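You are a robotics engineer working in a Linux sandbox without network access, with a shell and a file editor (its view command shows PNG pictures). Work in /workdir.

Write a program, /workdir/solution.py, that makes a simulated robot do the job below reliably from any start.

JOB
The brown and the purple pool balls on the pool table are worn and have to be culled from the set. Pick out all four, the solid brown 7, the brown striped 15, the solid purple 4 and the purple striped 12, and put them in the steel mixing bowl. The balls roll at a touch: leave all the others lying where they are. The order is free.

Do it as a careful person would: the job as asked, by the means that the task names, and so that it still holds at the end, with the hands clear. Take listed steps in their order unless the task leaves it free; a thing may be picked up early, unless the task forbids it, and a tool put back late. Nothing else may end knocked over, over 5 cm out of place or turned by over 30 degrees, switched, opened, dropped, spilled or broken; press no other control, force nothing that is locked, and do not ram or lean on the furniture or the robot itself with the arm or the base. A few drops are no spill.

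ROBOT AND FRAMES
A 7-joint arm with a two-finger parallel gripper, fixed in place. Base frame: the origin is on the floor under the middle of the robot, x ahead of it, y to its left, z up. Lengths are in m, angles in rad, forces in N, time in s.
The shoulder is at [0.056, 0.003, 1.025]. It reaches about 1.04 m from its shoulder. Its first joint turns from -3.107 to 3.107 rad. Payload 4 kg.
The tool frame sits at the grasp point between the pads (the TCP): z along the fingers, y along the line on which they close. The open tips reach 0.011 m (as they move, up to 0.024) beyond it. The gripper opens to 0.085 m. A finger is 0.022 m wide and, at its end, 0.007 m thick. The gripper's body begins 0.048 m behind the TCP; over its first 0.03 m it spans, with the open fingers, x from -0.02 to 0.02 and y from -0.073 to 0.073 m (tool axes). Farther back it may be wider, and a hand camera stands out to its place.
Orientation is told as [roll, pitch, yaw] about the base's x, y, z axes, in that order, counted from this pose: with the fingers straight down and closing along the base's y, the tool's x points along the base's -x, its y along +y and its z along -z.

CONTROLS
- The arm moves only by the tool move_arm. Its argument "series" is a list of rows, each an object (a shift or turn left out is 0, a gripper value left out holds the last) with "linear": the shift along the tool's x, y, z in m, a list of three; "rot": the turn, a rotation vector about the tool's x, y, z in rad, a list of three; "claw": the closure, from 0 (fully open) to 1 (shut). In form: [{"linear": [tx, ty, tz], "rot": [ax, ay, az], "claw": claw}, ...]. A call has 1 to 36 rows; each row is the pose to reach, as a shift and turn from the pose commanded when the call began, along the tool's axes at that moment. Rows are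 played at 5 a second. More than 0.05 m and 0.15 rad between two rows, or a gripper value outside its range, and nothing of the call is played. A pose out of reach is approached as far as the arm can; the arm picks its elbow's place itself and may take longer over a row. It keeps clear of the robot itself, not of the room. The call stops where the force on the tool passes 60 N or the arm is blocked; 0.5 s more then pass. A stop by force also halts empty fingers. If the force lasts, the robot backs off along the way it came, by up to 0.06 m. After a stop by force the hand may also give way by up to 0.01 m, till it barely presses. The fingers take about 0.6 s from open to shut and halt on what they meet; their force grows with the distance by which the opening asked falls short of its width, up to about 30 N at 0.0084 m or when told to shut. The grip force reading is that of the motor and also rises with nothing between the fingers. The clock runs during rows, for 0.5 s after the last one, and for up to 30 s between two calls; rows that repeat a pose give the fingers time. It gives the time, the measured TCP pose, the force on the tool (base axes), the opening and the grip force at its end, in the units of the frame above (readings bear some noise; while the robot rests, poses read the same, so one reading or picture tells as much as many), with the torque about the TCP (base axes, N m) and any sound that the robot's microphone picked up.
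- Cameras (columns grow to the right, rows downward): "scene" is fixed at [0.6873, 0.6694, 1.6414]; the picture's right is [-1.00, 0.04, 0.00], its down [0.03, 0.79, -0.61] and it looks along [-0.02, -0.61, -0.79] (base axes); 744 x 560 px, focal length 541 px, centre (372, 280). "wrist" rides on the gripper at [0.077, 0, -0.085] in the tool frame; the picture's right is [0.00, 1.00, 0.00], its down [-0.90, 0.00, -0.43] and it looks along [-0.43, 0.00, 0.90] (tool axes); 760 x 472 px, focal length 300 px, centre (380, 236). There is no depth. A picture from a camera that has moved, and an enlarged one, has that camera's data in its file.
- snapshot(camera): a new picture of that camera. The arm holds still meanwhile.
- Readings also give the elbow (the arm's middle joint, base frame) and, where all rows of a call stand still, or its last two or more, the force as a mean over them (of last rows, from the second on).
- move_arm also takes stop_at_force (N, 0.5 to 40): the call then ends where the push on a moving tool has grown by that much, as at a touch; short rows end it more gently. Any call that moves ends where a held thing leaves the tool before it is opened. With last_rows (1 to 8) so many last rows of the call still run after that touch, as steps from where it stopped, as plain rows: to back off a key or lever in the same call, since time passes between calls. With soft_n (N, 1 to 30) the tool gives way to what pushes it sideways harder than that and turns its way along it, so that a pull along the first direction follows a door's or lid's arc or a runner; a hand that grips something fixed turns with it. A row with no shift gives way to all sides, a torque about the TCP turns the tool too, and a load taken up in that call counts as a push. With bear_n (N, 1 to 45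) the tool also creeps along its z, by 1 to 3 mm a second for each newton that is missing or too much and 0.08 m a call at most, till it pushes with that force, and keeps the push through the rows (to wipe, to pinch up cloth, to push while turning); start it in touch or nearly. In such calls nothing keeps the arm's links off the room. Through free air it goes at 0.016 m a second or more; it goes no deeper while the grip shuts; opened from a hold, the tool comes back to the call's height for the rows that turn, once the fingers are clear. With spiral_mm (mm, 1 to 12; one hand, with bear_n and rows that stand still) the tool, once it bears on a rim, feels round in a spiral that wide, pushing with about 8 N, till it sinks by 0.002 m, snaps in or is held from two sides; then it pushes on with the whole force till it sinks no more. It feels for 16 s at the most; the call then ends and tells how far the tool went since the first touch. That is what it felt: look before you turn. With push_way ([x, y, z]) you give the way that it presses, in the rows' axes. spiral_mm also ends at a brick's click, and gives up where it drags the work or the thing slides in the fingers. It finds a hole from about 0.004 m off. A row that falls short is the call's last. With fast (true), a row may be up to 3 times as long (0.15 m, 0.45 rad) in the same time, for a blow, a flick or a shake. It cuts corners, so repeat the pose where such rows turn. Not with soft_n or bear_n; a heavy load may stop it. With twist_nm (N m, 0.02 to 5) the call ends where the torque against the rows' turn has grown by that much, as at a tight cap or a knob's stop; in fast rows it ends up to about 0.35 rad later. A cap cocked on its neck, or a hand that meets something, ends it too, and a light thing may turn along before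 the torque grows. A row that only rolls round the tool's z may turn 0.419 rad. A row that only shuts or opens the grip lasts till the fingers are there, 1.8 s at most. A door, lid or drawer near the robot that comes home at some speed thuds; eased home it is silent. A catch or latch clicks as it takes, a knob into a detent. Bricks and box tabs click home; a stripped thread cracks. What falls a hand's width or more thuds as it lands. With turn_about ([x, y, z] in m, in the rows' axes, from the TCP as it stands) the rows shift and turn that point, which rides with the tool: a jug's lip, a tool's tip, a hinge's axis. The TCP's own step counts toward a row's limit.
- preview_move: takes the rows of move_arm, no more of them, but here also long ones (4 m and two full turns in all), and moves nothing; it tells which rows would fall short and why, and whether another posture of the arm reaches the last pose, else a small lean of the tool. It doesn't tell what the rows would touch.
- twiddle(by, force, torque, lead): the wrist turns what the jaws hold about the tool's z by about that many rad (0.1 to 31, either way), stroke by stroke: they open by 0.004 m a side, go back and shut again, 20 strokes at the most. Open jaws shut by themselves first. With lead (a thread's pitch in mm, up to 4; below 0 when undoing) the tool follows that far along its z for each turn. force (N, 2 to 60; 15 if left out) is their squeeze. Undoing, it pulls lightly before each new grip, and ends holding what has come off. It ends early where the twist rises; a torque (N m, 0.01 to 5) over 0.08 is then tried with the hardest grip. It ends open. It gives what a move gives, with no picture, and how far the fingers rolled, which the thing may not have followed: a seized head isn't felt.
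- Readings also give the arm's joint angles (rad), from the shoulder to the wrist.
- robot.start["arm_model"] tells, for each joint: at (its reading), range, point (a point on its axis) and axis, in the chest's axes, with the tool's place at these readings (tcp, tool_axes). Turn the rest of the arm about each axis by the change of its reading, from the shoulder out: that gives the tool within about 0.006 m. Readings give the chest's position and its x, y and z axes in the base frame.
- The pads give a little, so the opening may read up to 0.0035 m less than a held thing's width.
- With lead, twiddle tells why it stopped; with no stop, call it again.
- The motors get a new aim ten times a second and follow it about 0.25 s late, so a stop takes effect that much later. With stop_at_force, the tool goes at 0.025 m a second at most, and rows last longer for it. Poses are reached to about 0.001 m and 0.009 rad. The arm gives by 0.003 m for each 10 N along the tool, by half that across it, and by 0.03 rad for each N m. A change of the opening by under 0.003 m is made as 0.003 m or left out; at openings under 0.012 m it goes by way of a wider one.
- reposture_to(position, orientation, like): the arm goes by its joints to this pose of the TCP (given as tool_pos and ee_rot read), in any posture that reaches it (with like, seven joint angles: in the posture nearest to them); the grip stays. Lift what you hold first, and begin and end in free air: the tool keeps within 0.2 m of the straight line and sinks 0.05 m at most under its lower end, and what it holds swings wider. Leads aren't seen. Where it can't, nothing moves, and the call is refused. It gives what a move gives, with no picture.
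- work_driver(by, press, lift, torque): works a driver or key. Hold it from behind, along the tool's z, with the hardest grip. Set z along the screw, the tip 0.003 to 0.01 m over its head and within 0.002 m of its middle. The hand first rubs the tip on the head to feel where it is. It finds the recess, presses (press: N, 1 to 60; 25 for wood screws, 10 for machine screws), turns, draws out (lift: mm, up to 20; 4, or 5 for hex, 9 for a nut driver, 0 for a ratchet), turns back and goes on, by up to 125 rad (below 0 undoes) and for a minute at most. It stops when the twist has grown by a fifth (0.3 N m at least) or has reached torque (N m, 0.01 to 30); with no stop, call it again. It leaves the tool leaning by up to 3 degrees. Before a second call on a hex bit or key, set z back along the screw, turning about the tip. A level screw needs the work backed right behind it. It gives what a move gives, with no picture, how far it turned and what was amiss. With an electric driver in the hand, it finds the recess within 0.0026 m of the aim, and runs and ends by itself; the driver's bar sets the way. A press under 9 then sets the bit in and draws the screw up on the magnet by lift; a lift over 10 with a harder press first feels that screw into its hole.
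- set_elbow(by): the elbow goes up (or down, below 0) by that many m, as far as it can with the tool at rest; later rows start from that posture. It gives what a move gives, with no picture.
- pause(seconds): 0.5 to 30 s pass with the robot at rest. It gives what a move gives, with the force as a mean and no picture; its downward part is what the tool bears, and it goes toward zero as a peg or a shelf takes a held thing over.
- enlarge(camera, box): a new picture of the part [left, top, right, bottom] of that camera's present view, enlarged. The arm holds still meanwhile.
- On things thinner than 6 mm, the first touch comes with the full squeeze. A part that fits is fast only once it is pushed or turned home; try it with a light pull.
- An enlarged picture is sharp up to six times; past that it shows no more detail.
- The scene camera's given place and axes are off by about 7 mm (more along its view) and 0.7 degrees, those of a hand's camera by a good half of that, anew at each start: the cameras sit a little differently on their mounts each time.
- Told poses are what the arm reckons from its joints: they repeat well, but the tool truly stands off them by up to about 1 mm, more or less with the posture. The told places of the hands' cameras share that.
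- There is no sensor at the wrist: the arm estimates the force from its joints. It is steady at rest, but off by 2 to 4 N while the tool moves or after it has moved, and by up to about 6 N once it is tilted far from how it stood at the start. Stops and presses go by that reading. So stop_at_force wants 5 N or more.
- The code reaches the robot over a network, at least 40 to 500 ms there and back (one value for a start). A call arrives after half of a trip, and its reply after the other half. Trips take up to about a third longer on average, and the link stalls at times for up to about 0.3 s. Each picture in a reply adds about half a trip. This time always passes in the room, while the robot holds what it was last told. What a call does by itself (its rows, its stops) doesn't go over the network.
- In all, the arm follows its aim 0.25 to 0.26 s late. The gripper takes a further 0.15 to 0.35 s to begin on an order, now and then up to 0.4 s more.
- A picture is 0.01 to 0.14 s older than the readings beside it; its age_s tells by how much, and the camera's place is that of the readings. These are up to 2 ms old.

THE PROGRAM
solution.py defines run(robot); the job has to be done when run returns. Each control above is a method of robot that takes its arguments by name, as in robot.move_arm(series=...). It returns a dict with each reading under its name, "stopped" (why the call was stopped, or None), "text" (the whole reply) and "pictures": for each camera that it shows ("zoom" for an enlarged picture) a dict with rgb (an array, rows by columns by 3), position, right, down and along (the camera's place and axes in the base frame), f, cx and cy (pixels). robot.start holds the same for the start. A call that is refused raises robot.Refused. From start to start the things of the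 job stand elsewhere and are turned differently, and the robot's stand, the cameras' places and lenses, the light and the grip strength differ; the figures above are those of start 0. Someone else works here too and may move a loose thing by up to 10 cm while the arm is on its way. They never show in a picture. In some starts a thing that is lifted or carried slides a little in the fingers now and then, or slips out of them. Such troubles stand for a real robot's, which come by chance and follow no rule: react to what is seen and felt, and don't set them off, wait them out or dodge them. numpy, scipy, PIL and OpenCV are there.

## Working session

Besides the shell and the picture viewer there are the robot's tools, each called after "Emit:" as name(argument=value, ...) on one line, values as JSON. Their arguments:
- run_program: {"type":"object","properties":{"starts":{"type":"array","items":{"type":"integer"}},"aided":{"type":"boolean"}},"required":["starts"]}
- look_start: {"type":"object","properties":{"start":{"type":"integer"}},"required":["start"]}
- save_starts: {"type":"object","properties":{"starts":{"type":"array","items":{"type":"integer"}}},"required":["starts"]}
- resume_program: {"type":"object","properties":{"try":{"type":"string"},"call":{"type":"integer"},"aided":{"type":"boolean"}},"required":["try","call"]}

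Start 0 reads:
time: 0.0
tool_pos: [0.3744, -0.0431, 1.1822]
ee_rot: [-0.002, -0.002, 0.002]
contact_force: [0.0, 0.0, 0.0]
ft_torque: [0.0, 0.0, 0.0]
gripper_width: 0.0853
grasp_force: 0.1
joint angles: [-2.154, -0.464, -1.246, 1.384, -0.463, 1.878, -2.347]
elbow: [0.1589, 0.167, 1.3979]
chest position: [-0.0, -0.0002, 1.0248]
chest axes: [[1.0, 0.0, 0.0], [0.0, 1.0, 0.0], [0.0, 0.0, 1.0]]
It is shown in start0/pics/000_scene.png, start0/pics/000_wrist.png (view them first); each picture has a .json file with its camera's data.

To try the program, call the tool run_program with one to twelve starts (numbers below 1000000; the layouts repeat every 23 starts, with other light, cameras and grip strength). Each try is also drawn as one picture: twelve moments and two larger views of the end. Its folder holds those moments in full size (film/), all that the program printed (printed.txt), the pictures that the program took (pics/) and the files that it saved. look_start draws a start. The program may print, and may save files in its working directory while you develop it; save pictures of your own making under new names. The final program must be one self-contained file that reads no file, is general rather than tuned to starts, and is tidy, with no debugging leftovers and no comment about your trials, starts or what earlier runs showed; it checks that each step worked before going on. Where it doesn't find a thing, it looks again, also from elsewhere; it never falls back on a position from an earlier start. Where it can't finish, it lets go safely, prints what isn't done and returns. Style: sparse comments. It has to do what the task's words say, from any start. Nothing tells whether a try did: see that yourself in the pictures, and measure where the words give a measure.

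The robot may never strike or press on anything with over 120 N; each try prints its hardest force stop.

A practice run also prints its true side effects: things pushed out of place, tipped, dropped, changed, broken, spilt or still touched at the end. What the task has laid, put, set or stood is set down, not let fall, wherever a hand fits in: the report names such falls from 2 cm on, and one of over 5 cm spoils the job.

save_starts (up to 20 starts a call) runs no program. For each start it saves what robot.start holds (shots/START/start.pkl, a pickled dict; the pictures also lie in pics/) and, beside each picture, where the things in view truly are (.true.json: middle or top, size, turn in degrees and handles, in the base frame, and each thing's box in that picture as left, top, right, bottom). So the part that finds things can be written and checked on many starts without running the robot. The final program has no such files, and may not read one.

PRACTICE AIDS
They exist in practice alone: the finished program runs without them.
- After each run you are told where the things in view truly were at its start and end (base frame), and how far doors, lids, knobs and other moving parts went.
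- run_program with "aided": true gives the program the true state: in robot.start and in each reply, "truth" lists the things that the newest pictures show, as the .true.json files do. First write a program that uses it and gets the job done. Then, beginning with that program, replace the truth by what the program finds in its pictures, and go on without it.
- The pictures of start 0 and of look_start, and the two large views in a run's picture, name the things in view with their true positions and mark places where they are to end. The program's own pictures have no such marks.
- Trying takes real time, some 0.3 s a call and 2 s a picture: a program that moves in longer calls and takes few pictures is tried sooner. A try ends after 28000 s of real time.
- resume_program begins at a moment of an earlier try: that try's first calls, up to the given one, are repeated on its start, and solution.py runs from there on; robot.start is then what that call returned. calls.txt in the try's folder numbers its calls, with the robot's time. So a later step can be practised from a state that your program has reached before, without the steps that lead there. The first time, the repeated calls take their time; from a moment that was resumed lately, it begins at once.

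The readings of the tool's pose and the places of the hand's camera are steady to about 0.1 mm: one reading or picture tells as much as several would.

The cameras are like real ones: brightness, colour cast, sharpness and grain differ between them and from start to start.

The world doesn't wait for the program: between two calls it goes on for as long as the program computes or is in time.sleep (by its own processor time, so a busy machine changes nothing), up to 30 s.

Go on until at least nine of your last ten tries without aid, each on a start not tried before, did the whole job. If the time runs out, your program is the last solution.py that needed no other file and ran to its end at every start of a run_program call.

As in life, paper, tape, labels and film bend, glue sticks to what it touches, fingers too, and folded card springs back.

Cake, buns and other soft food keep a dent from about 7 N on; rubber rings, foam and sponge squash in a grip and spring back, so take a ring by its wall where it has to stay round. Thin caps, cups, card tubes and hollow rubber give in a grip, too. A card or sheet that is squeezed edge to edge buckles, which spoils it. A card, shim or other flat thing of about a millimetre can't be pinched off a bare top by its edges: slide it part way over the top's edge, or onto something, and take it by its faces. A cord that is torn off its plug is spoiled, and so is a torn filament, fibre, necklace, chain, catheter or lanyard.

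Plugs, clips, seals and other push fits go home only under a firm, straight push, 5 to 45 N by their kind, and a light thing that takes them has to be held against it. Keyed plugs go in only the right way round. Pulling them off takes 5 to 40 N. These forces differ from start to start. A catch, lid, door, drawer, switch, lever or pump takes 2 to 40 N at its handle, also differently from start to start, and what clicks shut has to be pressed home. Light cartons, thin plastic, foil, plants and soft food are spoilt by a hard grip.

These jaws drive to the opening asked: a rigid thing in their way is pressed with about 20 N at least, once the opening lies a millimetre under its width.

View /workdir/start0/pics/000_scene.png

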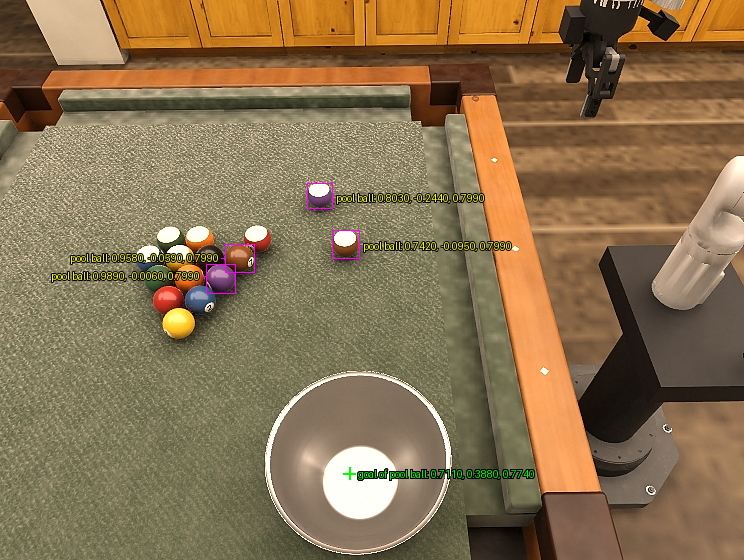

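View /workdir/start0/pics/000_wrist.png

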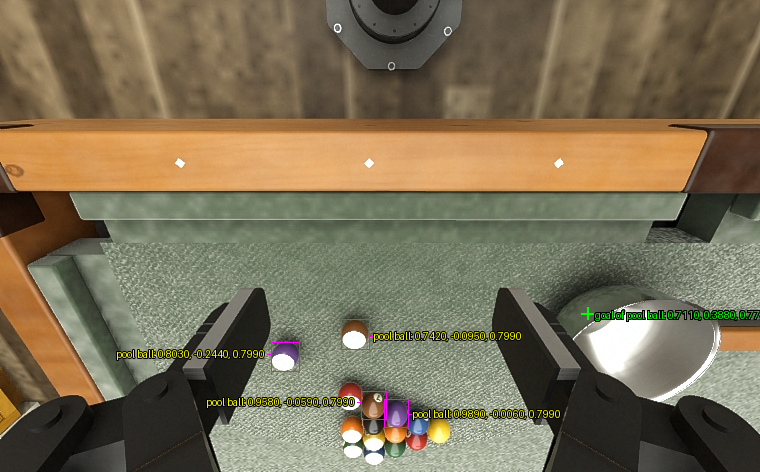

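```bash
cd /workdir; ls -laR . | head -50; cat start0/pics/*.json; nproc; python3 -c "import cv2,sys,scipy,numpy; print(cv2.__version__, sys.version, scipy.__version__, numpy.__version__)"; pip list 2>/dev/null
```

```text
.:
total 16
drwxr-xr-x  4 agent agent 4096 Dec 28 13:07 .
drwxr-xr-x 22 root  root  4096 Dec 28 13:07 ..
drwxr-xr-x  2 agent agent 4096 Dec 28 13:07 pics
drwxr-xr-x  3 agent agent 4096 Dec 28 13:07 start0

./pics:
total 8
drwxr-xr-x 2 agent agent 4096 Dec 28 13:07 .
drwxr-xr-x 4 agent agent 4096 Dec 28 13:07 ..

./start0:
total 12
drwxr-xr-x 3 agent agent 4096 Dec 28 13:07 .
drwxr-xr-x 4 agent agent 4096 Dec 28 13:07 ..
drwxr-xr-x 2 agent agent 4096 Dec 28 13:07 pics

./start0/pics:
total 1300
drwxr-xr-x 2 agent agent   4096 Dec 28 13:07 .
drwxr-xr-x 3 agent agent   4096 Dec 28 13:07 ..
-rw-r--r-- 1 agent agent    198 Jan  1  1970 000_scene.json
-rw-r--r-- 1 agent agent 754171 Jan  1  1970 000_scene.png
-rw-r--r-- 1 agent agent    198 Jan  1  1970 000_wrist.json
-rw-r--r-- 1 agent agent 553000 Jan  1  1970 000_wrist.png
{"position": [0.6873, 0.6694, 1.6414], "right": [-0.9994, 0.0355, 0.0], "down": [0.0281, 0.7912, -0.6109], "along": [-0.0217, -0.6105, -0.7917], "f": 541.3, "cx": 372.0, "cy": 280.0, "age_s": 0.034}{"position": [0.2968, -0.0436, 1.2661], "right": [-0.0039, 1.0, -0.0026], "down": [0.9016, 0.0046, 0.4326], "along": [0.4327, -0.0006, -0.9016], "f": 299.5, "cx": 380.0, "cy": 236.0, "age_s": 0.043}2
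4.12.0 3.13.15 (main, Aug  5 2026, 12:25:43) [GCC 15.3.0] 1.16.1 2.3.5
```

Emit:
save_starts(starts=[0,1,2,3,4,5,6,7,8,9,10,11])

```text
shots/0: start.pkl, pics/000_scene.true.json, pics/000_wrist.true.json
shots/1: start.pkl, pics/000_scene.true.json, pics/000_wrist.true.json
shots/2: start.pkl, pics/000_scene.true.json, pics/000_wrist.true.json
shots/3: start.pkl, pics/000_scene.true.json, pics/000_wrist.true.json
shots/4: start.pkl, pics/000_scene.true.json, pics/000_wrist.true.json
shots/5: start.pkl, pics/000_scene.true.json, pics/000_wrist.true.json
shots/6: start.pkl, pics/000_scene.true.json, pics/000_wrist.true.json
shots/7: start.pkl, pics/000_scene.true.json, pics/000_wrist.true.json
shots/8: start.pkl, pics/000_scene.true.json, pics/000_wrist.true.json
shots/9: start.pkl, pics/000_scene.true.json, pics/000_wrist.true.json
shots/10: start.pkl, pics/000_scene.true.json, pics/000_wrist.true.json
shots/11: start.pkl, pics/000_scene.true.json, pics/000_wrist.true.json
```

```bash
cd /workdir; ls -R shots/0; cat shots/0/pics/*.true.json; python3 -c "
import pickle
d=pickle.load(open('shots/0/start.pkl','rb'))
for k,v in d.items():
    if k!='pictures': print(k,v)
    else:
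        for c,p in v.items(): print(c,{a:(b if a!='rgb' else b.shape) for a,b in p.items()})
"
python3 -c "
import cv2,numpy as np
for g in range(2):
    ims=[cv2.imread(f'shots/{i}/pics/000_scene.png') for i in range(g*6,g*6+6)]
    print([i.shape for i in ims])
    ims=[cv2.resize(i,(744,560)) for i in ims]
    cv2.imwrite(f'/tmp/m{g}.png',np.vstack([np.hstack(ims[:3]),np.hstack(ims[3:])]))
"
```

```text
shots/0:
pics
start.pkl

shots/0/pics:
000_scene.json
000_scene.png
000_scene.true.json
000_wrist.json
000_wrist.png
000_wrist.true.json
{"time_s": 0.0, "things": [{"name": "pool ball", "centre": [0.742, -0.095, 0.799], "size": [0.057, 0.057, 0.057], "yaw": -107.0, "tilt": 0, "foot_top_z": [0.77, 0.827], "box": [332, 230, 359, 258]}, {"name": "mixing bowl", "top": [0.711, 0.388, 0.774], "size": [0.089, 0.089], "yaw": -98.0}, {"name": "pool ball", "centre": [0.803, -0.244, 0.799], "size": [0.057, 0.057, 0.057], "yaw": -91.0, "tilt": 0, "foot_top_z": [0.77, 0.827], "box": [307, 183, 332, 208]}, {"name": "pool ball", "centre": [0.958, -0.059, 0.799], "size": [0.057, 0.057, 0.057], "yaw": 67.0, "tilt": 0, "foot_top_z": [0.77, 0.827], "box": [225, 244, 254, 272]}, {"name": "pool ball", "centre": [0.989, -0.006, 0.799], "size": [0.057, 0.057, 0.057], "yaw": -50.0, "tilt": 0, "foot_top_z": [0.77, 0.827], "box": [206, 264, 235, 293]}]}{"time_s": 0.0, "things": [{"name": "pool ball", "centre": [0.742, -0.095, 0.799], "size": [0.057, 0.057, 0.057], "yaw": -107.0, "tilt": 0, "foot_top_z": [0.77, 0.827], "box": [341, 319, 369, 349]}, {"name": "mixing bowl", "top": [0.711, 0.388, 0.774], "size": [0.089, 0.089], "yaw": -98.0}, {"name": "pool ball", "centre": [0.803, -0.244, 0.799], "size": [0.057, 0.057, 0.057], "yaw": -91.0, "tilt": 0, "foot_top_z": [0.77, 0.827], "box": [271, 342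, 299, 371]}, {"name": "pool ball", "centre": [0.958, -0.059, 0.799], "size": [0.057, 0.057, 0.057], "yaw": 67.0, "tilt": 0, "foot_top_z": [0.77, 0.827], "box": [361, 391, 386, 419]}, {"name": "pool ball", "centre": [0.989, -0.006, 0.799], "size": [0.057, 0.057, 0.057], "yaw": -50.0, "tilt": 0, "foot_top_z": [0.77, 0.827], "box": [384, 399, 408, 427]}]}stopped None
text time: 0.0
tool_pos: [0.3744, -0.0431, 1.1822]
ee_rot: [-0.002, -0.002, 0.002]
contact_force: [0.0, 0.0, 0.0]
ft_torque: [0.0, 0.0, 0.0]
gripper_width: 0.0853
grasp_force: 0.1
joint angles: [-2.154, -0.464, -1.246, 1.384, -0.463, 1.878, -2.347]
elbow: [0.1589, 0.167, 1.3979]
chest position: [-0.0, -0.0002, 1.0248]
chest axes: [[1.0, 0.0, 0.0], [0.0, 1.0, 0.0], [0.0, 0.0, 1.0]]
time 0.0
tool_pos [0.3744, -0.0431, 1.1822]
ee_rot [-0.002, -0.002, 0.002]
contact_force [0.0, 0.0, 0.0]
ft_torque [0.0, 0.0, 0.0]
gripper_width 0.0853
grasp_force 0.1
joint angles [-2.154, -0.464, -1.246, 1.384, -0.463, 1.878, -2.347]
elbow [0.1589, 0.167, 1.3979]
chest position [-0.0, -0.0002, 1.0248]
chest axes [[1.0, 0.0, 0.0], [0.0, 1.0, 0.0], [0.0, 0.0, 1.0]]
scene {'position': array([0.6873, 0.6694, 1.6414]), 'right': array([-0.9994,  0.0355,  0.    ]), 'down': array([ 0.0281,  0.7912, -0.6109]), 'along': array([-0.0217, -0.6105, -0.7917]), 'f': 541.3, 'cx': 372.0, 'cy': 280.0, 'age_s': 0.034, 'rgb': (560, 744, 3)}
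wrist {'position': array([ 0.2968, -0.0436,  1.2661]), 'right': array([-0.0039,  1.    , -0.0026]), 'down': array([0.9016, 0.0046, 0.4326]), 'along': array([ 4.327e-01, -6.000e-04, -9.016e-01]), 'f': 299.5, 'cx': 380.0, 'cy': 236.0, 'age_s': 0.043, 'rgb': (472, 760, 3)}
arm_model {'at': [-2.15409, -0.46391, -1.24651, 1.38474, -0.46199, 1.8785, -2.34747], 'range': [[-3.05433, 3.05433], [-2.19911, 2.19911], [-3.05433, 3.05433], [0.03491, 2.53073], [-3.05433, 3.05433], [-2.04204, 2.04204], [-3.05433, 3.05433]], 'point': [[0.06, 0.0, -0.1284], [0.0555, 0.003, 0.0], [0.102, 0.085, 0.1881], [0.1586, 0.167, 0.3736], [0.3026, 0.0291, 0.4346], [0.3736, -0.0425, 0.467], [0.3741, -0.0427, 0.2995]], 'axis': [[0.0, 0.0, 1.0], [0.8346, -0.5508, 0.0], [-0.2465, -0.3734, -0.8943], [0.7329, 0.532, -0.4241], [-0.6688, 0.6777, -0.3056], [0.7117, 0.7025, 0.0002], [-0.0022, 0.0019, 1.0]], 'slides': [False, False, False, False, False, False, False], 'tcp': [0.3744, -0.043, 0.1575], 'tool_axes': [[-1.0, -0.0022, -0.0022], [-0.0022, 1.0, -0.0019], [0.0022, -0.0019, -1.0]]}
[(560, 744, 3), (560, 744, 3), (560, 744, 3), (560, 744, 3), (560, 744, 3), (560, 744, 3)]
[(560, 744, 3), (560, 744, 3), (560, 744, 3), (560, 744, 3), (560, 744, 3), (560, 744, 3)]
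```

View /tmp/m0.png

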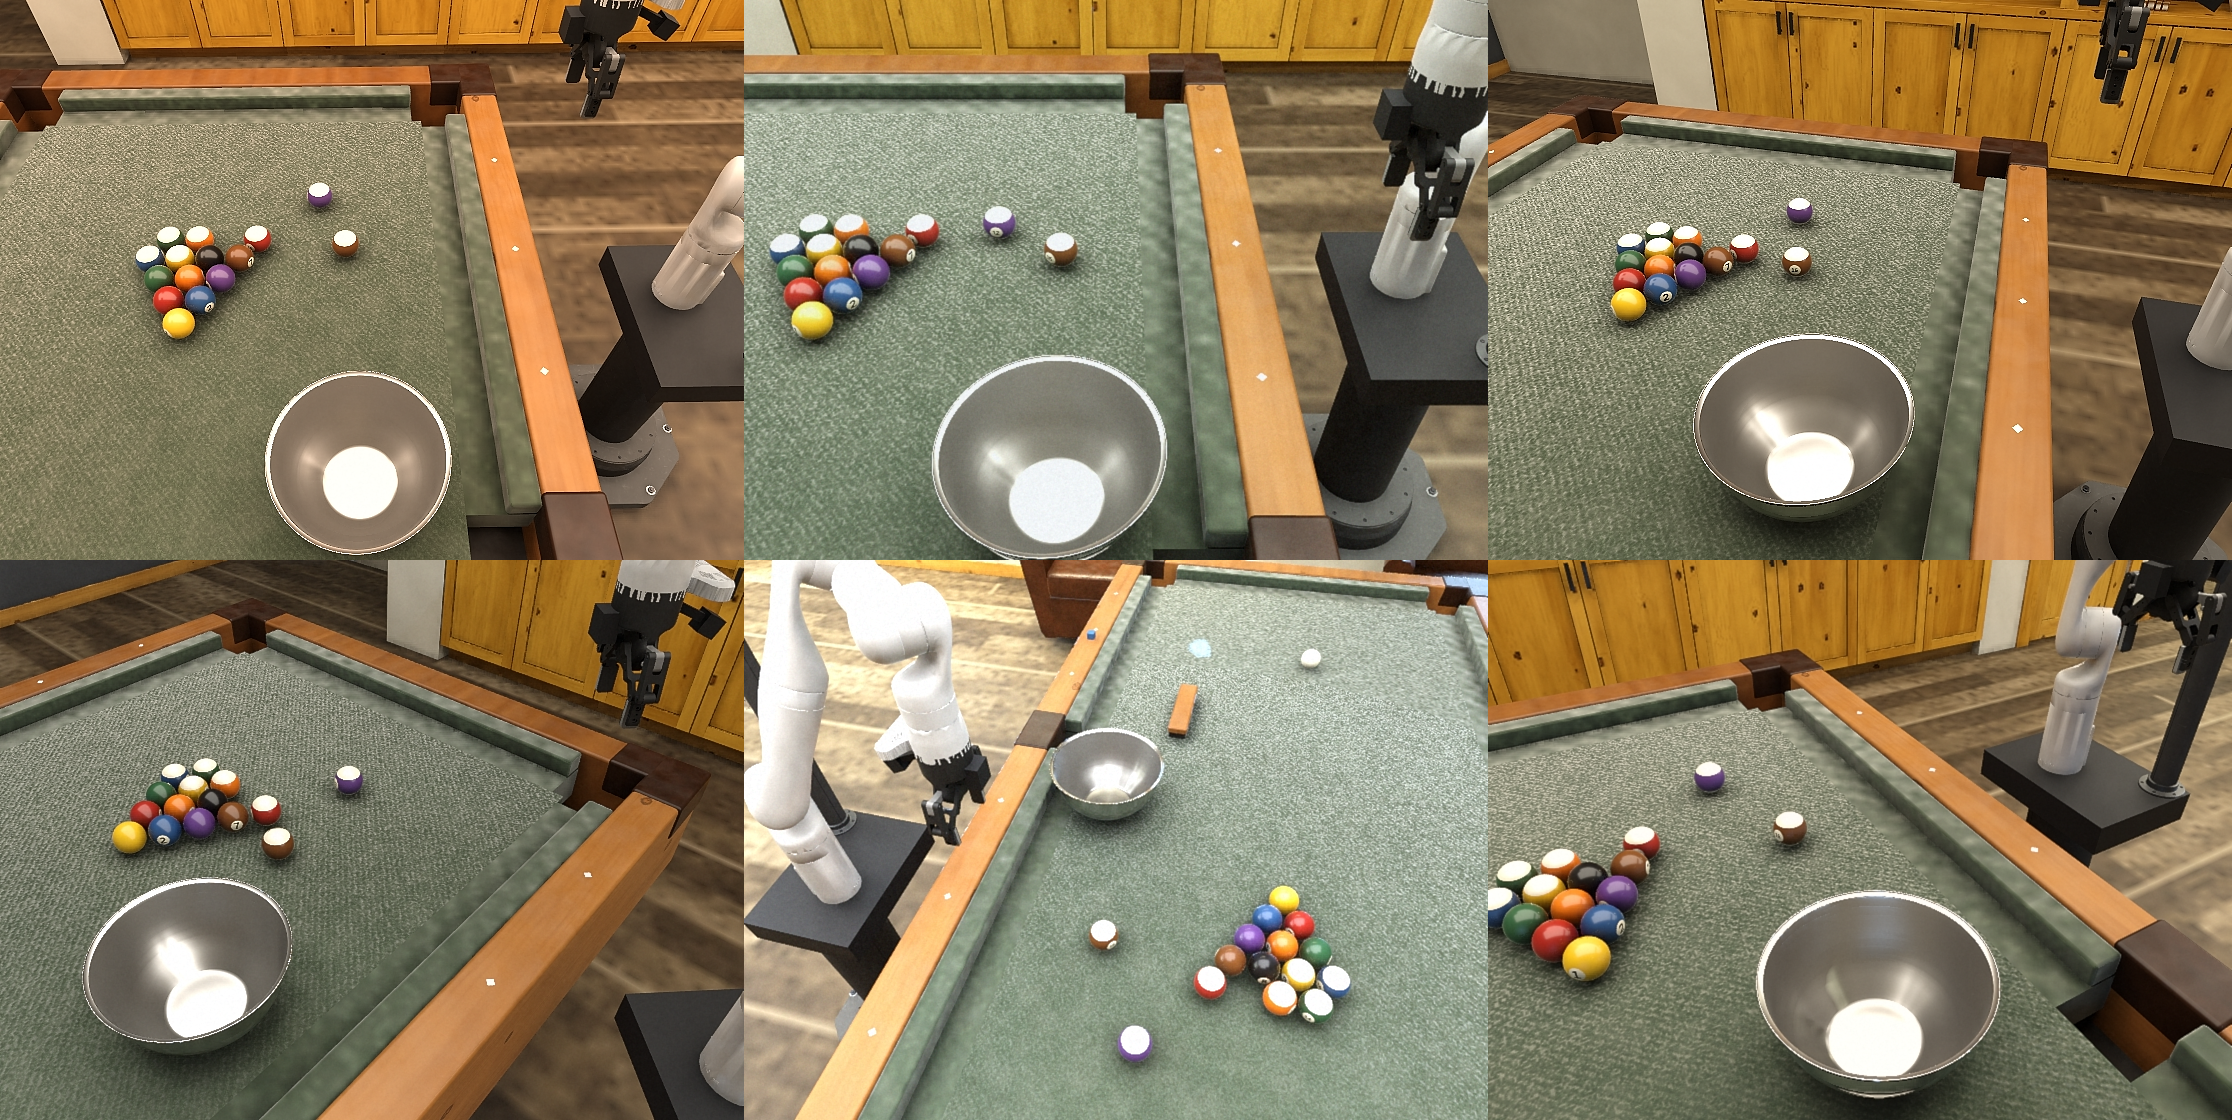

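View /tmp/m1.png

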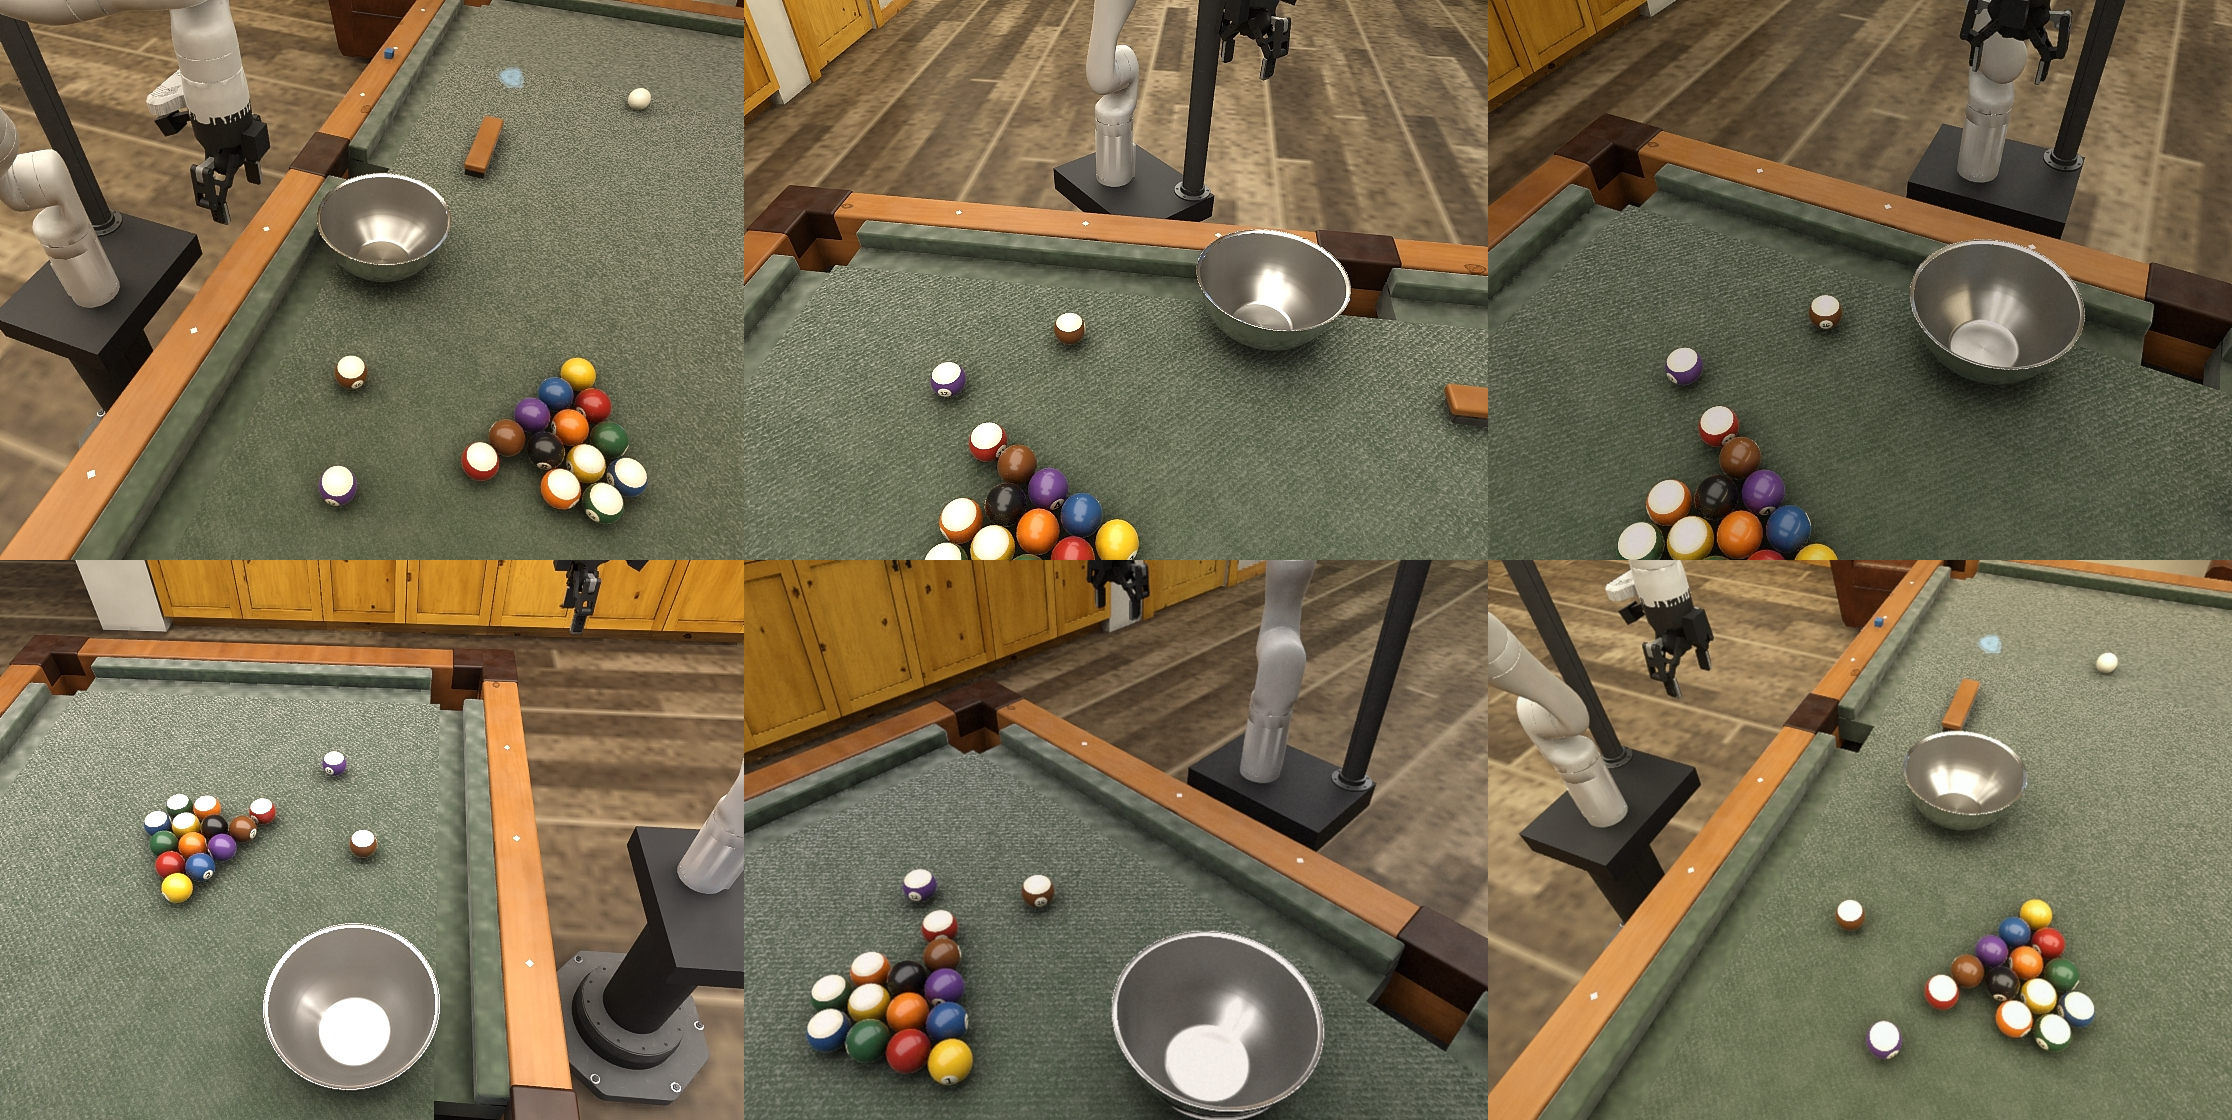

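```bash
cd /workdir; python3 -c "
import json,pickle,numpy as np
np.set_printoptions(precision=3,suppress=True)
for i in range(12):
    d=pickle.load(open(f'shots/{i}/start.pkl','rb'))
    t=json.load(open(f'shots/{i}/pics/000_scene.true.json'))['things']
    print(i,d['tool_pos'],d['ee_rot'],d['chest position'],d['joint angles'],d['pictures']['scene']['position'],d['pictures']['scene']['f'],d['pictures']['wrist']['f'],d['pictures']['wrist']['rgb'].shape)
    print('   ',[(x.get('centre') or ('bowl',x.get('top'),x['size'])) for x in t])
"
python3 -c "
import cv2,numpy as np
ims=[cv2.imread(f'shots/{i}/pics/000_wrist.png') for i in range(0,12)]
ims=[cv2.resize(i,(570,354),interpolation=cv2.INTER_AREA) for i in ims]
cv2.imwrite(f'/tmp/m0.png',np.vstack([np.hstack(ims[k:k+3]) for k in range(0,12,3)]))
im=cv2.imread('shots/6/pics/000_scene.png')[330:550,440:680]
cv2.imwrite('/tmp/m1.png',cv2.resize(im,None,fx=4,fy=4,interpolation=cv2.INTER_CUBIC))
"
```

```text
0 [0.3744, -0.0431, 1.1822] [-0.002, -0.002, 0.002] [-0.0, -0.0002, 1.0248] [-2.154, -0.464, -1.246, 1.384, -0.463, 1.878, -2.347] [0.687 0.669 1.641] 541.3 299.5 (472, 760, 3)
    [[0.742, -0.095, 0.799], ('bowl', [0.711, 0.388, 0.774], [0.089, 0.089]), [0.803, -0.244, 0.799], [0.958, -0.059, 0.799], [0.989, -0.006, 0.799]]
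1 [0.2421, 0.2881, 1.1248] [0.0, 0.0, -0.002] [0.0, 0.0001, 1.0247] [0.984, 0.065, -0.021, 1.541, 0.0, 1.538, 2.136] [0.541 0.862 1.567] 690.4 299.5 (472, 760, 3)
    [[0.636, -0.013, 0.799], ('bowl', [0.616, 0.429, 0.774], [0.089, 0.089]), [0.748, -0.085, 0.799], [0.908, -0.009, 0.799], [0.939, 0.044, 0.799]]
2 [0.3614, 0.1048, 1.2088] [-0.002, 0.0, 0.002] [0.0001, 0.0001, 1.0248] [0.325, 0.031, -0.007, 1.306, 0.002, 1.805, 2.812] [0.473 0.864 1.437] 577.9 299.5 (472, 760, 3)
    [[0.813, 0.004, 0.799], ('bowl', [0.653, 0.419, 0.774], [0.089, 0.089]), [0.871, -0.181, 0.799], [0.959, 0.041, 0.799], [0.989, 0.094, 0.799]]
3 [0.2158, -0.3086, 1.1307] [-0.001, 0.0, 0.0] [-0.0001, 0.0001, 1.0248] [-1.065, 0.072, 0.047, 1.511, -0.002, 1.555, -2.032] [0.568 0.373 1.52 ] 612.6 299.5 (472, 760, 3)
    [[0.69, -0.428, 0.799], ('bowl', [0.772, -0.123, 0.774], [0.089, 0.089]), [0.562, -0.611, 0.799], [0.778, -0.507, 0.799], [0.837, -0.491, 0.799]]
4 [0.458, -0.0246, 1.0866] [-0.002, -0.002, -0.002] [0.0, -0.0001, 1.0249] [0.899, 0.559, 1.623, 1.524, -0.56, 1.635, -2.452] [ 0.819 -0.49   1.655] 518.7 299.5 (472, 760, 3)
    [[0.668, -0.013, 0.799], ('bowl', [0.578, 0.365, 0.774], [0.089, 0.089]), [0.771, -0.199, 0.799], [0.908, -0.009, 0.799], [0.939, 0.044, 0.799]]
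5 [0.2571, 0.2753, 1.1078] [0.004, 0.0, -0.002] [0.0001, -0.0, 1.0248] [0.944, 0.058, 0.0, 1.6, -0.002, 1.48, 2.196] [1.012 0.796 1.415] 615.2 299.5 (472, 760, 3)
    [[0.7, 0.013, 0.799], ('bowl', [0.775, 0.421, 0.774], [0.089, 0.089]), [0.765, -0.21, 0.799], [0.958, -0.009, 0.799], [0.989, 0.044, 0.799]]
6 [0.46, -0.0068, 1.1173] [0.002, -0.002, -0.002] [0.0, -0.0002, 1.0248] [-0.853, 0.595, -1.541, 1.37, 0.604, 1.717, 2.56] [ 0.848 -0.533  1.645] 576.9 299.5 (472, 760, 3)
    [[0.634, -0.033, 0.799], ('bowl', [0.587, 0.262, 0.774], [0.089, 0.089]), [0.688, -0.223, 0.799], [0.908, -0.059, 0.799], [0.939, -0.006, 0.799], [0.587, 0.262, 0.832]]
7 [0.0503, 0.3728, 1.1584] [0.0, 0.0, 0.0] [-0.0001, 0.0, 1.0247] [1.648, 0.141, 0.066, 1.346, -0.01, 1.656, 1.559] [0.837 1.042 1.567] 594.3 299.5 (472, 760, 3)
    [[0.474, 0.422, 0.799], ('bowl', [0.172, 0.605, 0.774], [0.089, 0.089]), [0.697, 0.398, 0.799], [0.684, 0.601, 0.799], [0.668, 0.66, 0.799], [0.172, 0.605, 0.832]]
8 [0.37, 0.0686, 1.152] [0.002, 0.0, -0.002] [-0.0, 0.0001, 1.0249] [2.018, -0.398, 1.281, 1.539, 0.382, 1.71, 2.438] [1.234 0.196 1.604] 632.2 299.5 (472, 760, 3)
    [[0.623, -0.113, 0.799], ('bowl', [0.569, 0.147, 0.774], [0.089, 0.089]), [0.809, -0.266, 0.799], [0.908, -0.109, 0.799], [0.939, -0.056, 0.799], [0.569, 0.147, 0.832]]
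9 [0.385, -0.2511, 1.1635] [0.0, 0.0, 0.0] [-0.0001, -0.0001, 1.0248] [-0.454, 0.236, 0.288, 1.216, -0.066, 1.698, -2.416] [0.662 0.757 1.683] 570.3 299.5 (472, 760, 3)
    [[0.753, 0.013, 0.799], ('bowl', [0.731, 0.393, 0.774], [0.089, 0.089]), [0.843, -0.225, 0.799], [1.008, -0.009, 0.799], [1.039, 0.044, 0.799]]
10 [0.2803, -0.2514, 1.1147] [0.0, 0.0, 0.0] [-0.0001, 0.0001, 1.025] [-0.857, 0.049, -0.002, 1.588, 0.0, 1.504, -2.286] [1.164 0.627 1.561] 625.8 299.5 (472, 760, 3)
    [[0.713, -0.014, 0.799], ('bowl', [0.748, 0.384, 0.774], [0.089, 0.089]), [0.848, -0.17, 0.799], [0.908, -0.009, 0.799], [0.939, 0.044, 0.799]]
11 [0.369, 0.0737, 1.1335] [0.0, 0.0, 0.0] [-0.0, -0.0001, 1.0248] [2.058, -0.443, 1.264, 1.599, 0.424, 1.676, 2.363] [ 0.94  -0.536  1.622] 503.5 299.5 (472, 760, 3)
    [[0.726, -0.08, 0.799], ('bowl', [0.837, 0.286, 0.774], [0.089, 0.089]), [0.865, -0.272, 0.799], [0.958, -0.109, 0.799], [0.989, -0.056, 0.799]]
```

View /tmp/m0.png

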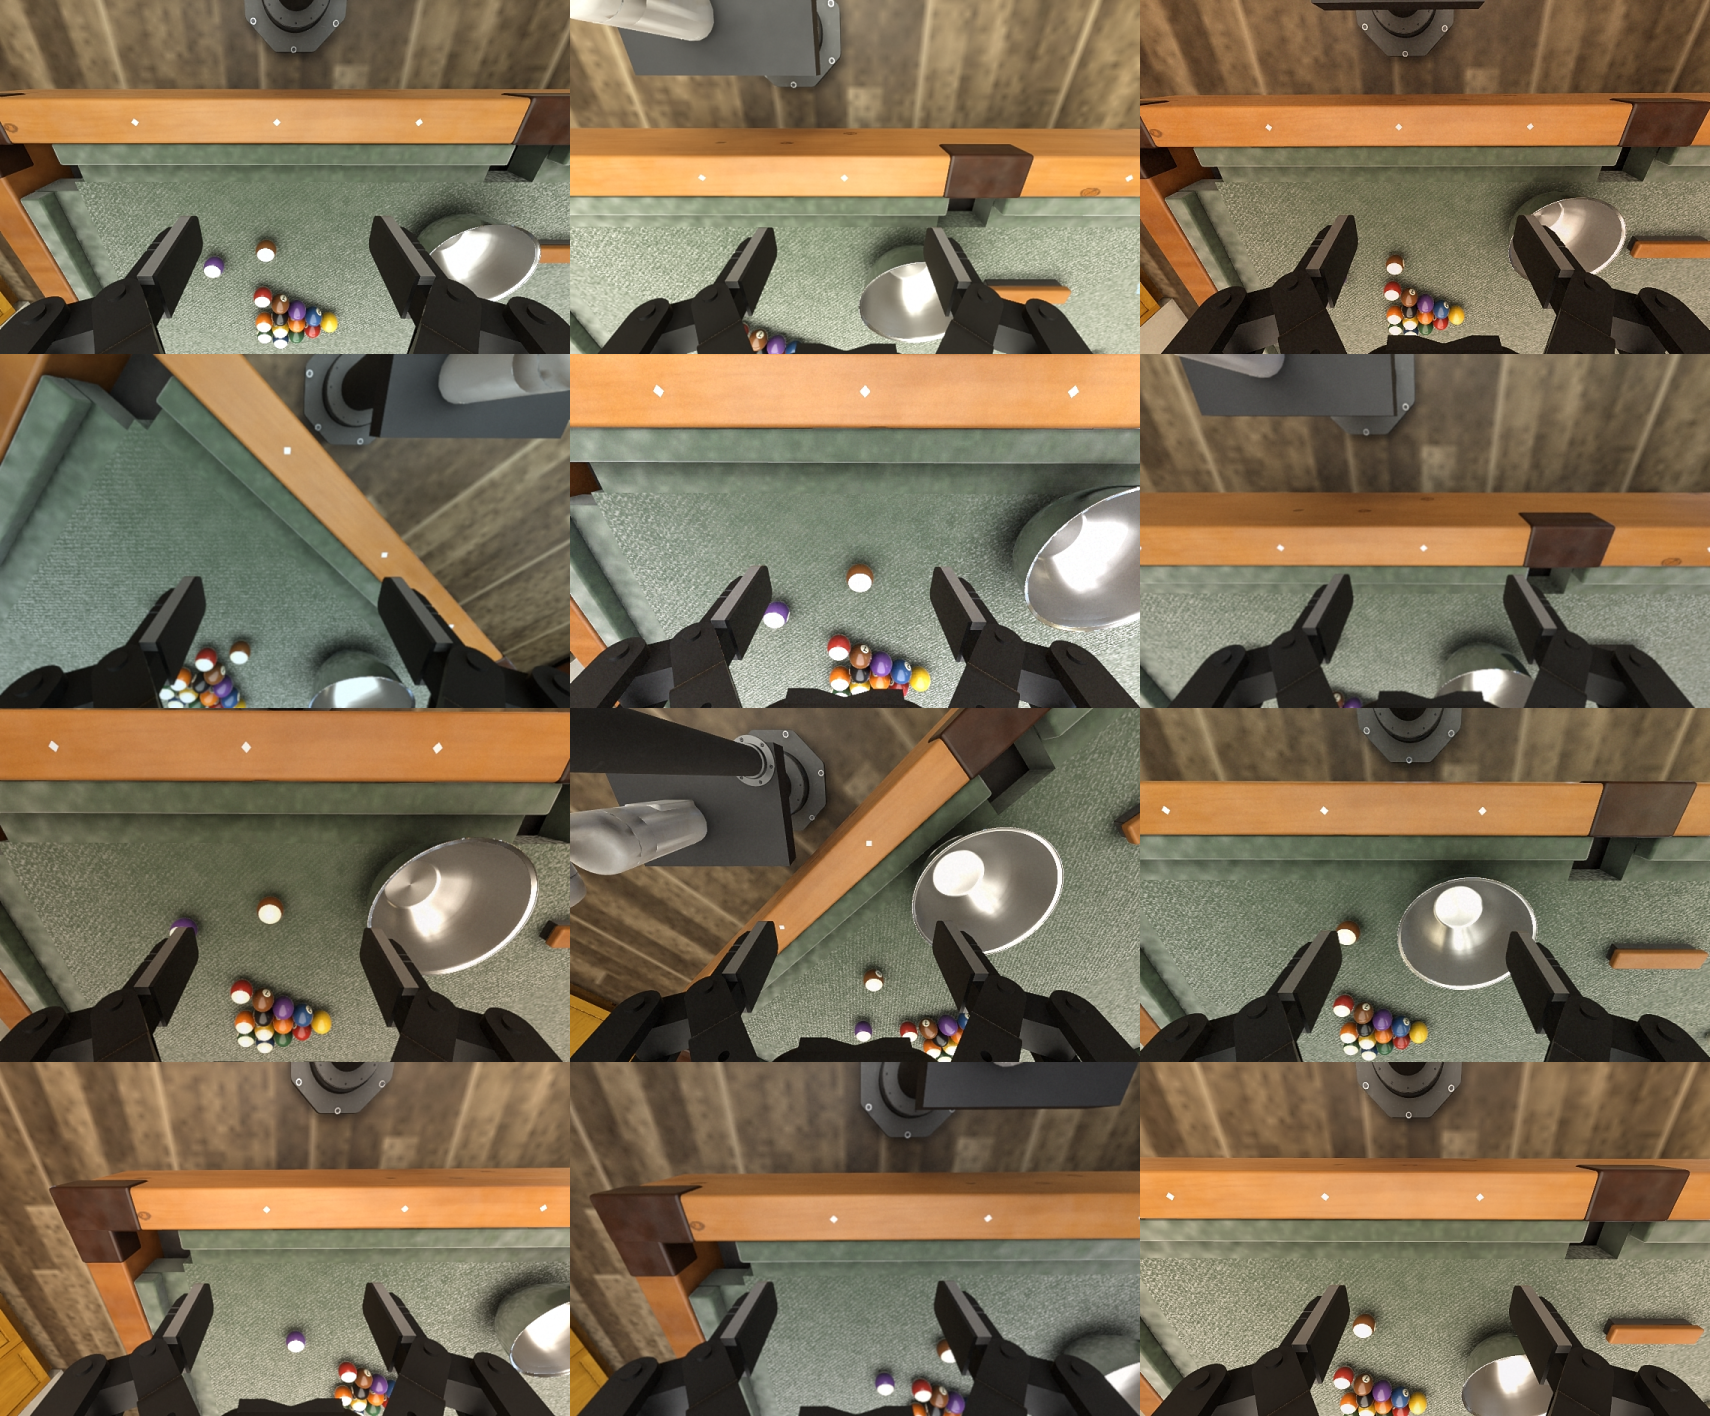

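View /tmp/m1.png

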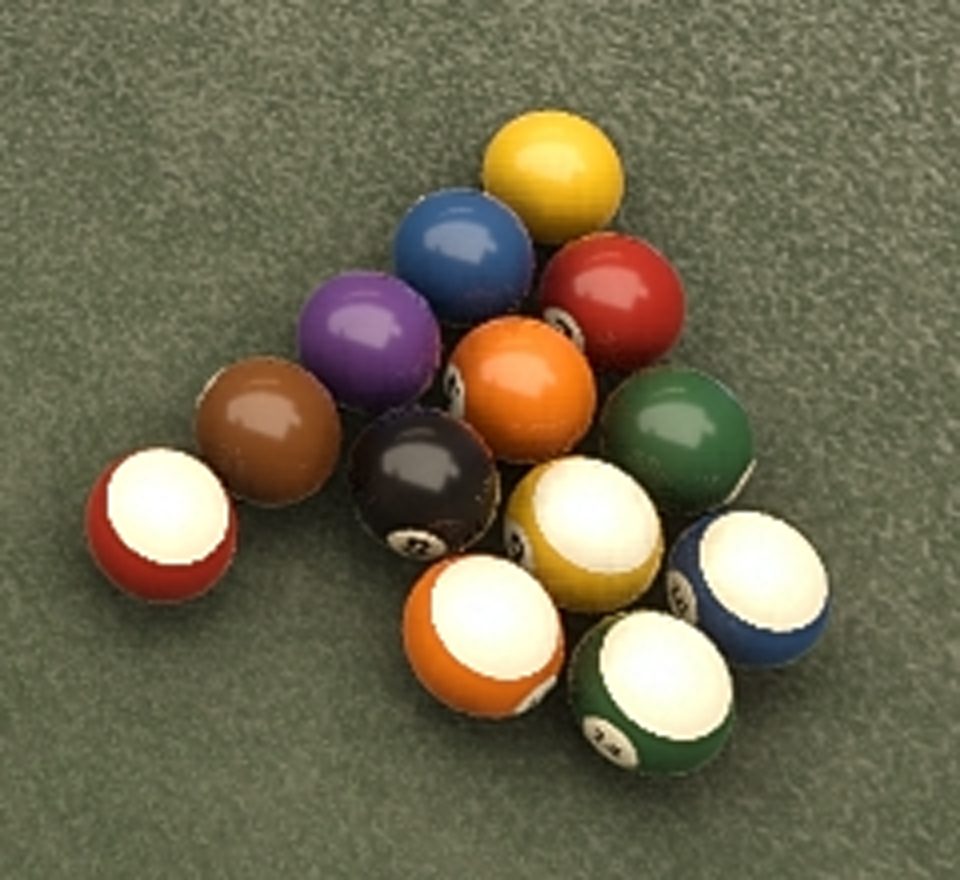

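Emit:
save_starts(starts=[12,13,14,15,16,17,18,19,20,21,22])

```text
shots/12: start.pkl, pics/000_scene.true.json, pics/000_wrist.true.json
shots/13: start.pkl, pics/000_scene.true.json, pics/000_wrist.true.json
shots/14: start.pkl, pics/000_scene.true.json, pics/000_wrist.true.json
shots/15: start.pkl, pics/000_scene.true.json, pics/000_wrist.true.json
shots/16: start.pkl, pics/000_scene.true.json, pics/000_wrist.true.json
shots/17: start.pkl, pics/000_scene.true.json, pics/000_wrist.true.json
shots/18: start.pkl, pics/000_scene.true.json, pics/000_wrist.true.json
shots/19: start.pkl, pics/000_scene.true.json, pics/000_wrist.true.json
shots/20: start.pkl, pics/000_scene.true.json, pics/000_wrist.true.json
shots/21: start.pkl, pics/000_scene.true.json, pics/000_wrist.true.json
shots/22: start.pkl, pics/000_scene.true.json, pics/000_wrist.true.json
```

```bash
cd /workdir; python3 -c "
import json,pickle,numpy as np
np.set_printoptions(precision=3,suppress=True,linewidth=200)
for i in range(23):
    d=pickle.load(open(f'shots/{i}/start.pkl','rb'))
    t=json.load(open(f'shots/{i}/pics/000_scene.true.json'))['things']
    m=d['arm_model']; P=np.array(m['point'])+d['chest position']
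    sh=np.array([P[0][0],P[0][1],P[1][2]])
    balls=np.array([x['centre'] for x in t if x['name']=='pool ball'])
    bowl=[x['top'] for x in t if 'top' in x]
    oth=[x for x in t if x['name']!='pool ball' and 'top' not in x]
    print(i,sh,'ball r',np.linalg.norm(balls[:,:2]-sh[:2],axis=1),'az',np.degrees(np.arctan2(*(balls[:,1::-1]-sh[1::-1]).T)).round(), 'edge',np.degrees(np.arctan2(*(balls[-1]-balls[-2])[1::-1])).round(), 'bowl r',np.linalg.norm(np.array(bowl)[:,:2]-sh[:2],axis=1),balls[0,2],np.linalg.norm(balls[-1]-balls[-2]).round(4))
    if i==6: print(oth)
"
python3 -c "
import cv2,numpy as np
ims=[cv2.imread(f'shots/{i}/pics/000_scene.png') for i in list(range(12,23))+[0]]
ims=[cv2.resize(i,(496,373),interpolation=cv2.INTER_AREA) for i in ims]
cv2.imwrite(f'/tmp/m0.png',np.vstack([np.hstack(ims[k:k+4]) for k in range(0,12,4)]))
"
```

```text
0 [ 0.06  -0.     1.025] ball r [0.689 0.782 0.9   0.929] az [ -8. -18.  -4.  -0.] edge 60.0 bowl r [0.758] 0.799 0.0614
1 [0.06  0.    1.025] ball r [0.576 0.693 0.848 0.88 ] az [-1. -7. -1.  3.] edge 60.0 bowl r [0.702] 0.799 0.0614
2 [0.06  0.    1.025] ball r [0.753 0.831 0.9   0.934] az [  0. -13.   3.   6.] edge 60.0 bowl r [0.726] 0.799 0.0609
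3 [0.06  0.    1.025] ball r [0.762 0.791 0.879 0.919] az [-34. -51. -35. -32.] edge 15.0 bowl r [0.723] 0.799 0.0611
4 [ 0.06  -0.     1.025] ball r [0.608 0.738 0.848 0.88 ] az [ -1. -16.  -1.   3.] edge 60.0 bowl r [0.634] 0.799 0.0614
5 [0.06  0.    1.025] ball r [0.64  0.736 0.898 0.93 ] az [  1. -17.  -1.   3.] edge 60.0 bowl r [0.83] 0.799 0.0614
6 [ 0.06  -0.     1.025] ball r [0.575 0.666 0.85  0.879] az [ -3. -20.  -4.  -0.] edge 60.0 bowl r [0.589] 0.799 0.0614
[{'name': 'steel mixing bowl', 'centre': [0.587, 0.262, 0.832], 'size': [0.26, 0.256, 0.125], 'yaw': 169.0, 'tilt': 0, 'foot_top_z': [0.77, 0.895], 'box': [316, 173, 452, 282]}]
7 [0.06  0.    1.025] ball r [0.591 0.751 0.866 0.897] az [46. 32. 44. 47.] edge 105.0 bowl r [0.615] 0.799 0.0611
8 [0.06  0.    1.025] ball r [0.574 0.795 0.855 0.881] az [-11. -20.  -7.  -4.] edge 60.0 bowl r [0.53] 0.799 0.0614
9 [ 0.06  -0.     1.025] ball r [0.693 0.815 0.948 0.98 ] az [  1. -16.  -1.   3.] edge 60.0 bowl r [0.778] 0.799 0.0614
10 [0.06  0.    1.025] ball r [0.653 0.806 0.848 0.88 ] az [ -1. -12.  -1.   3.] edge 60.0 bowl r [0.788] 0.799 0.0614
11 [ 0.06  -0.     1.025] ball r [0.671 0.85  0.905 0.931] az [ -7. -19.  -7.  -3.] edge 60.0 bowl r [0.828] 0.799 0.0614
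12 [0.06  0.    1.025] ball r [0.641 0.772 0.853 0.891] az [ 9. -4.  6.  9.] edge 60.0 bowl r [0.754] 0.799 0.0614
13 [0.06  0.    1.025] ball r [0.684 0.861 0.968 0.996] az [39. 28. 41. 44.] edge 105.0 bowl r [0.775] 0.799 0.0611
14 [0.06  0.    1.025] ball r [0.66  0.771 0.948 0.98 ] az [ 1. -7. -1.  3.] edge 60.0 bowl r [0.675] 0.799 0.0614
15 [0.06  0.    1.025] ball r [0.676 0.814 0.938 0.958] az [-60. -67. -57. -54.] edge 15.0 bowl r [0.684] 0.799 0.0621
16 [0.06  0.    1.025] ball r [0.69  0.807 0.898 0.93 ] az [ -3. -12.  -1.   3.] edge 60.0 bowl r [0.627] 0.799 0.0614Traceback (most recent call last):
  File "<string>", line 12, in <module>
    print(i,sh,'ball r',np.linalg.norm(balls[:,:2]-sh[:2],axis=1),'az',np.degrees(np.arctan2(*(balls[:,1::-1]-sh[1::-1]).T)).round(), 'edge',np.degrees(np.arctan2(*(balls[-1]-balls[-2])[1::-1])).round(), 'bowl r',np.linalg.norm(np.array(bowl)[:,:2]-sh[:2],axis=1),balls[0,2],np.linalg.norm(balls[-1]-balls[-2]).round(4))
                                                                                                                                                                                                                                    ~~~~~~~~~~~~~~^^^^^^
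IndexError: too many indices for array: array is 1-dimensional, but 2 were indexed
```

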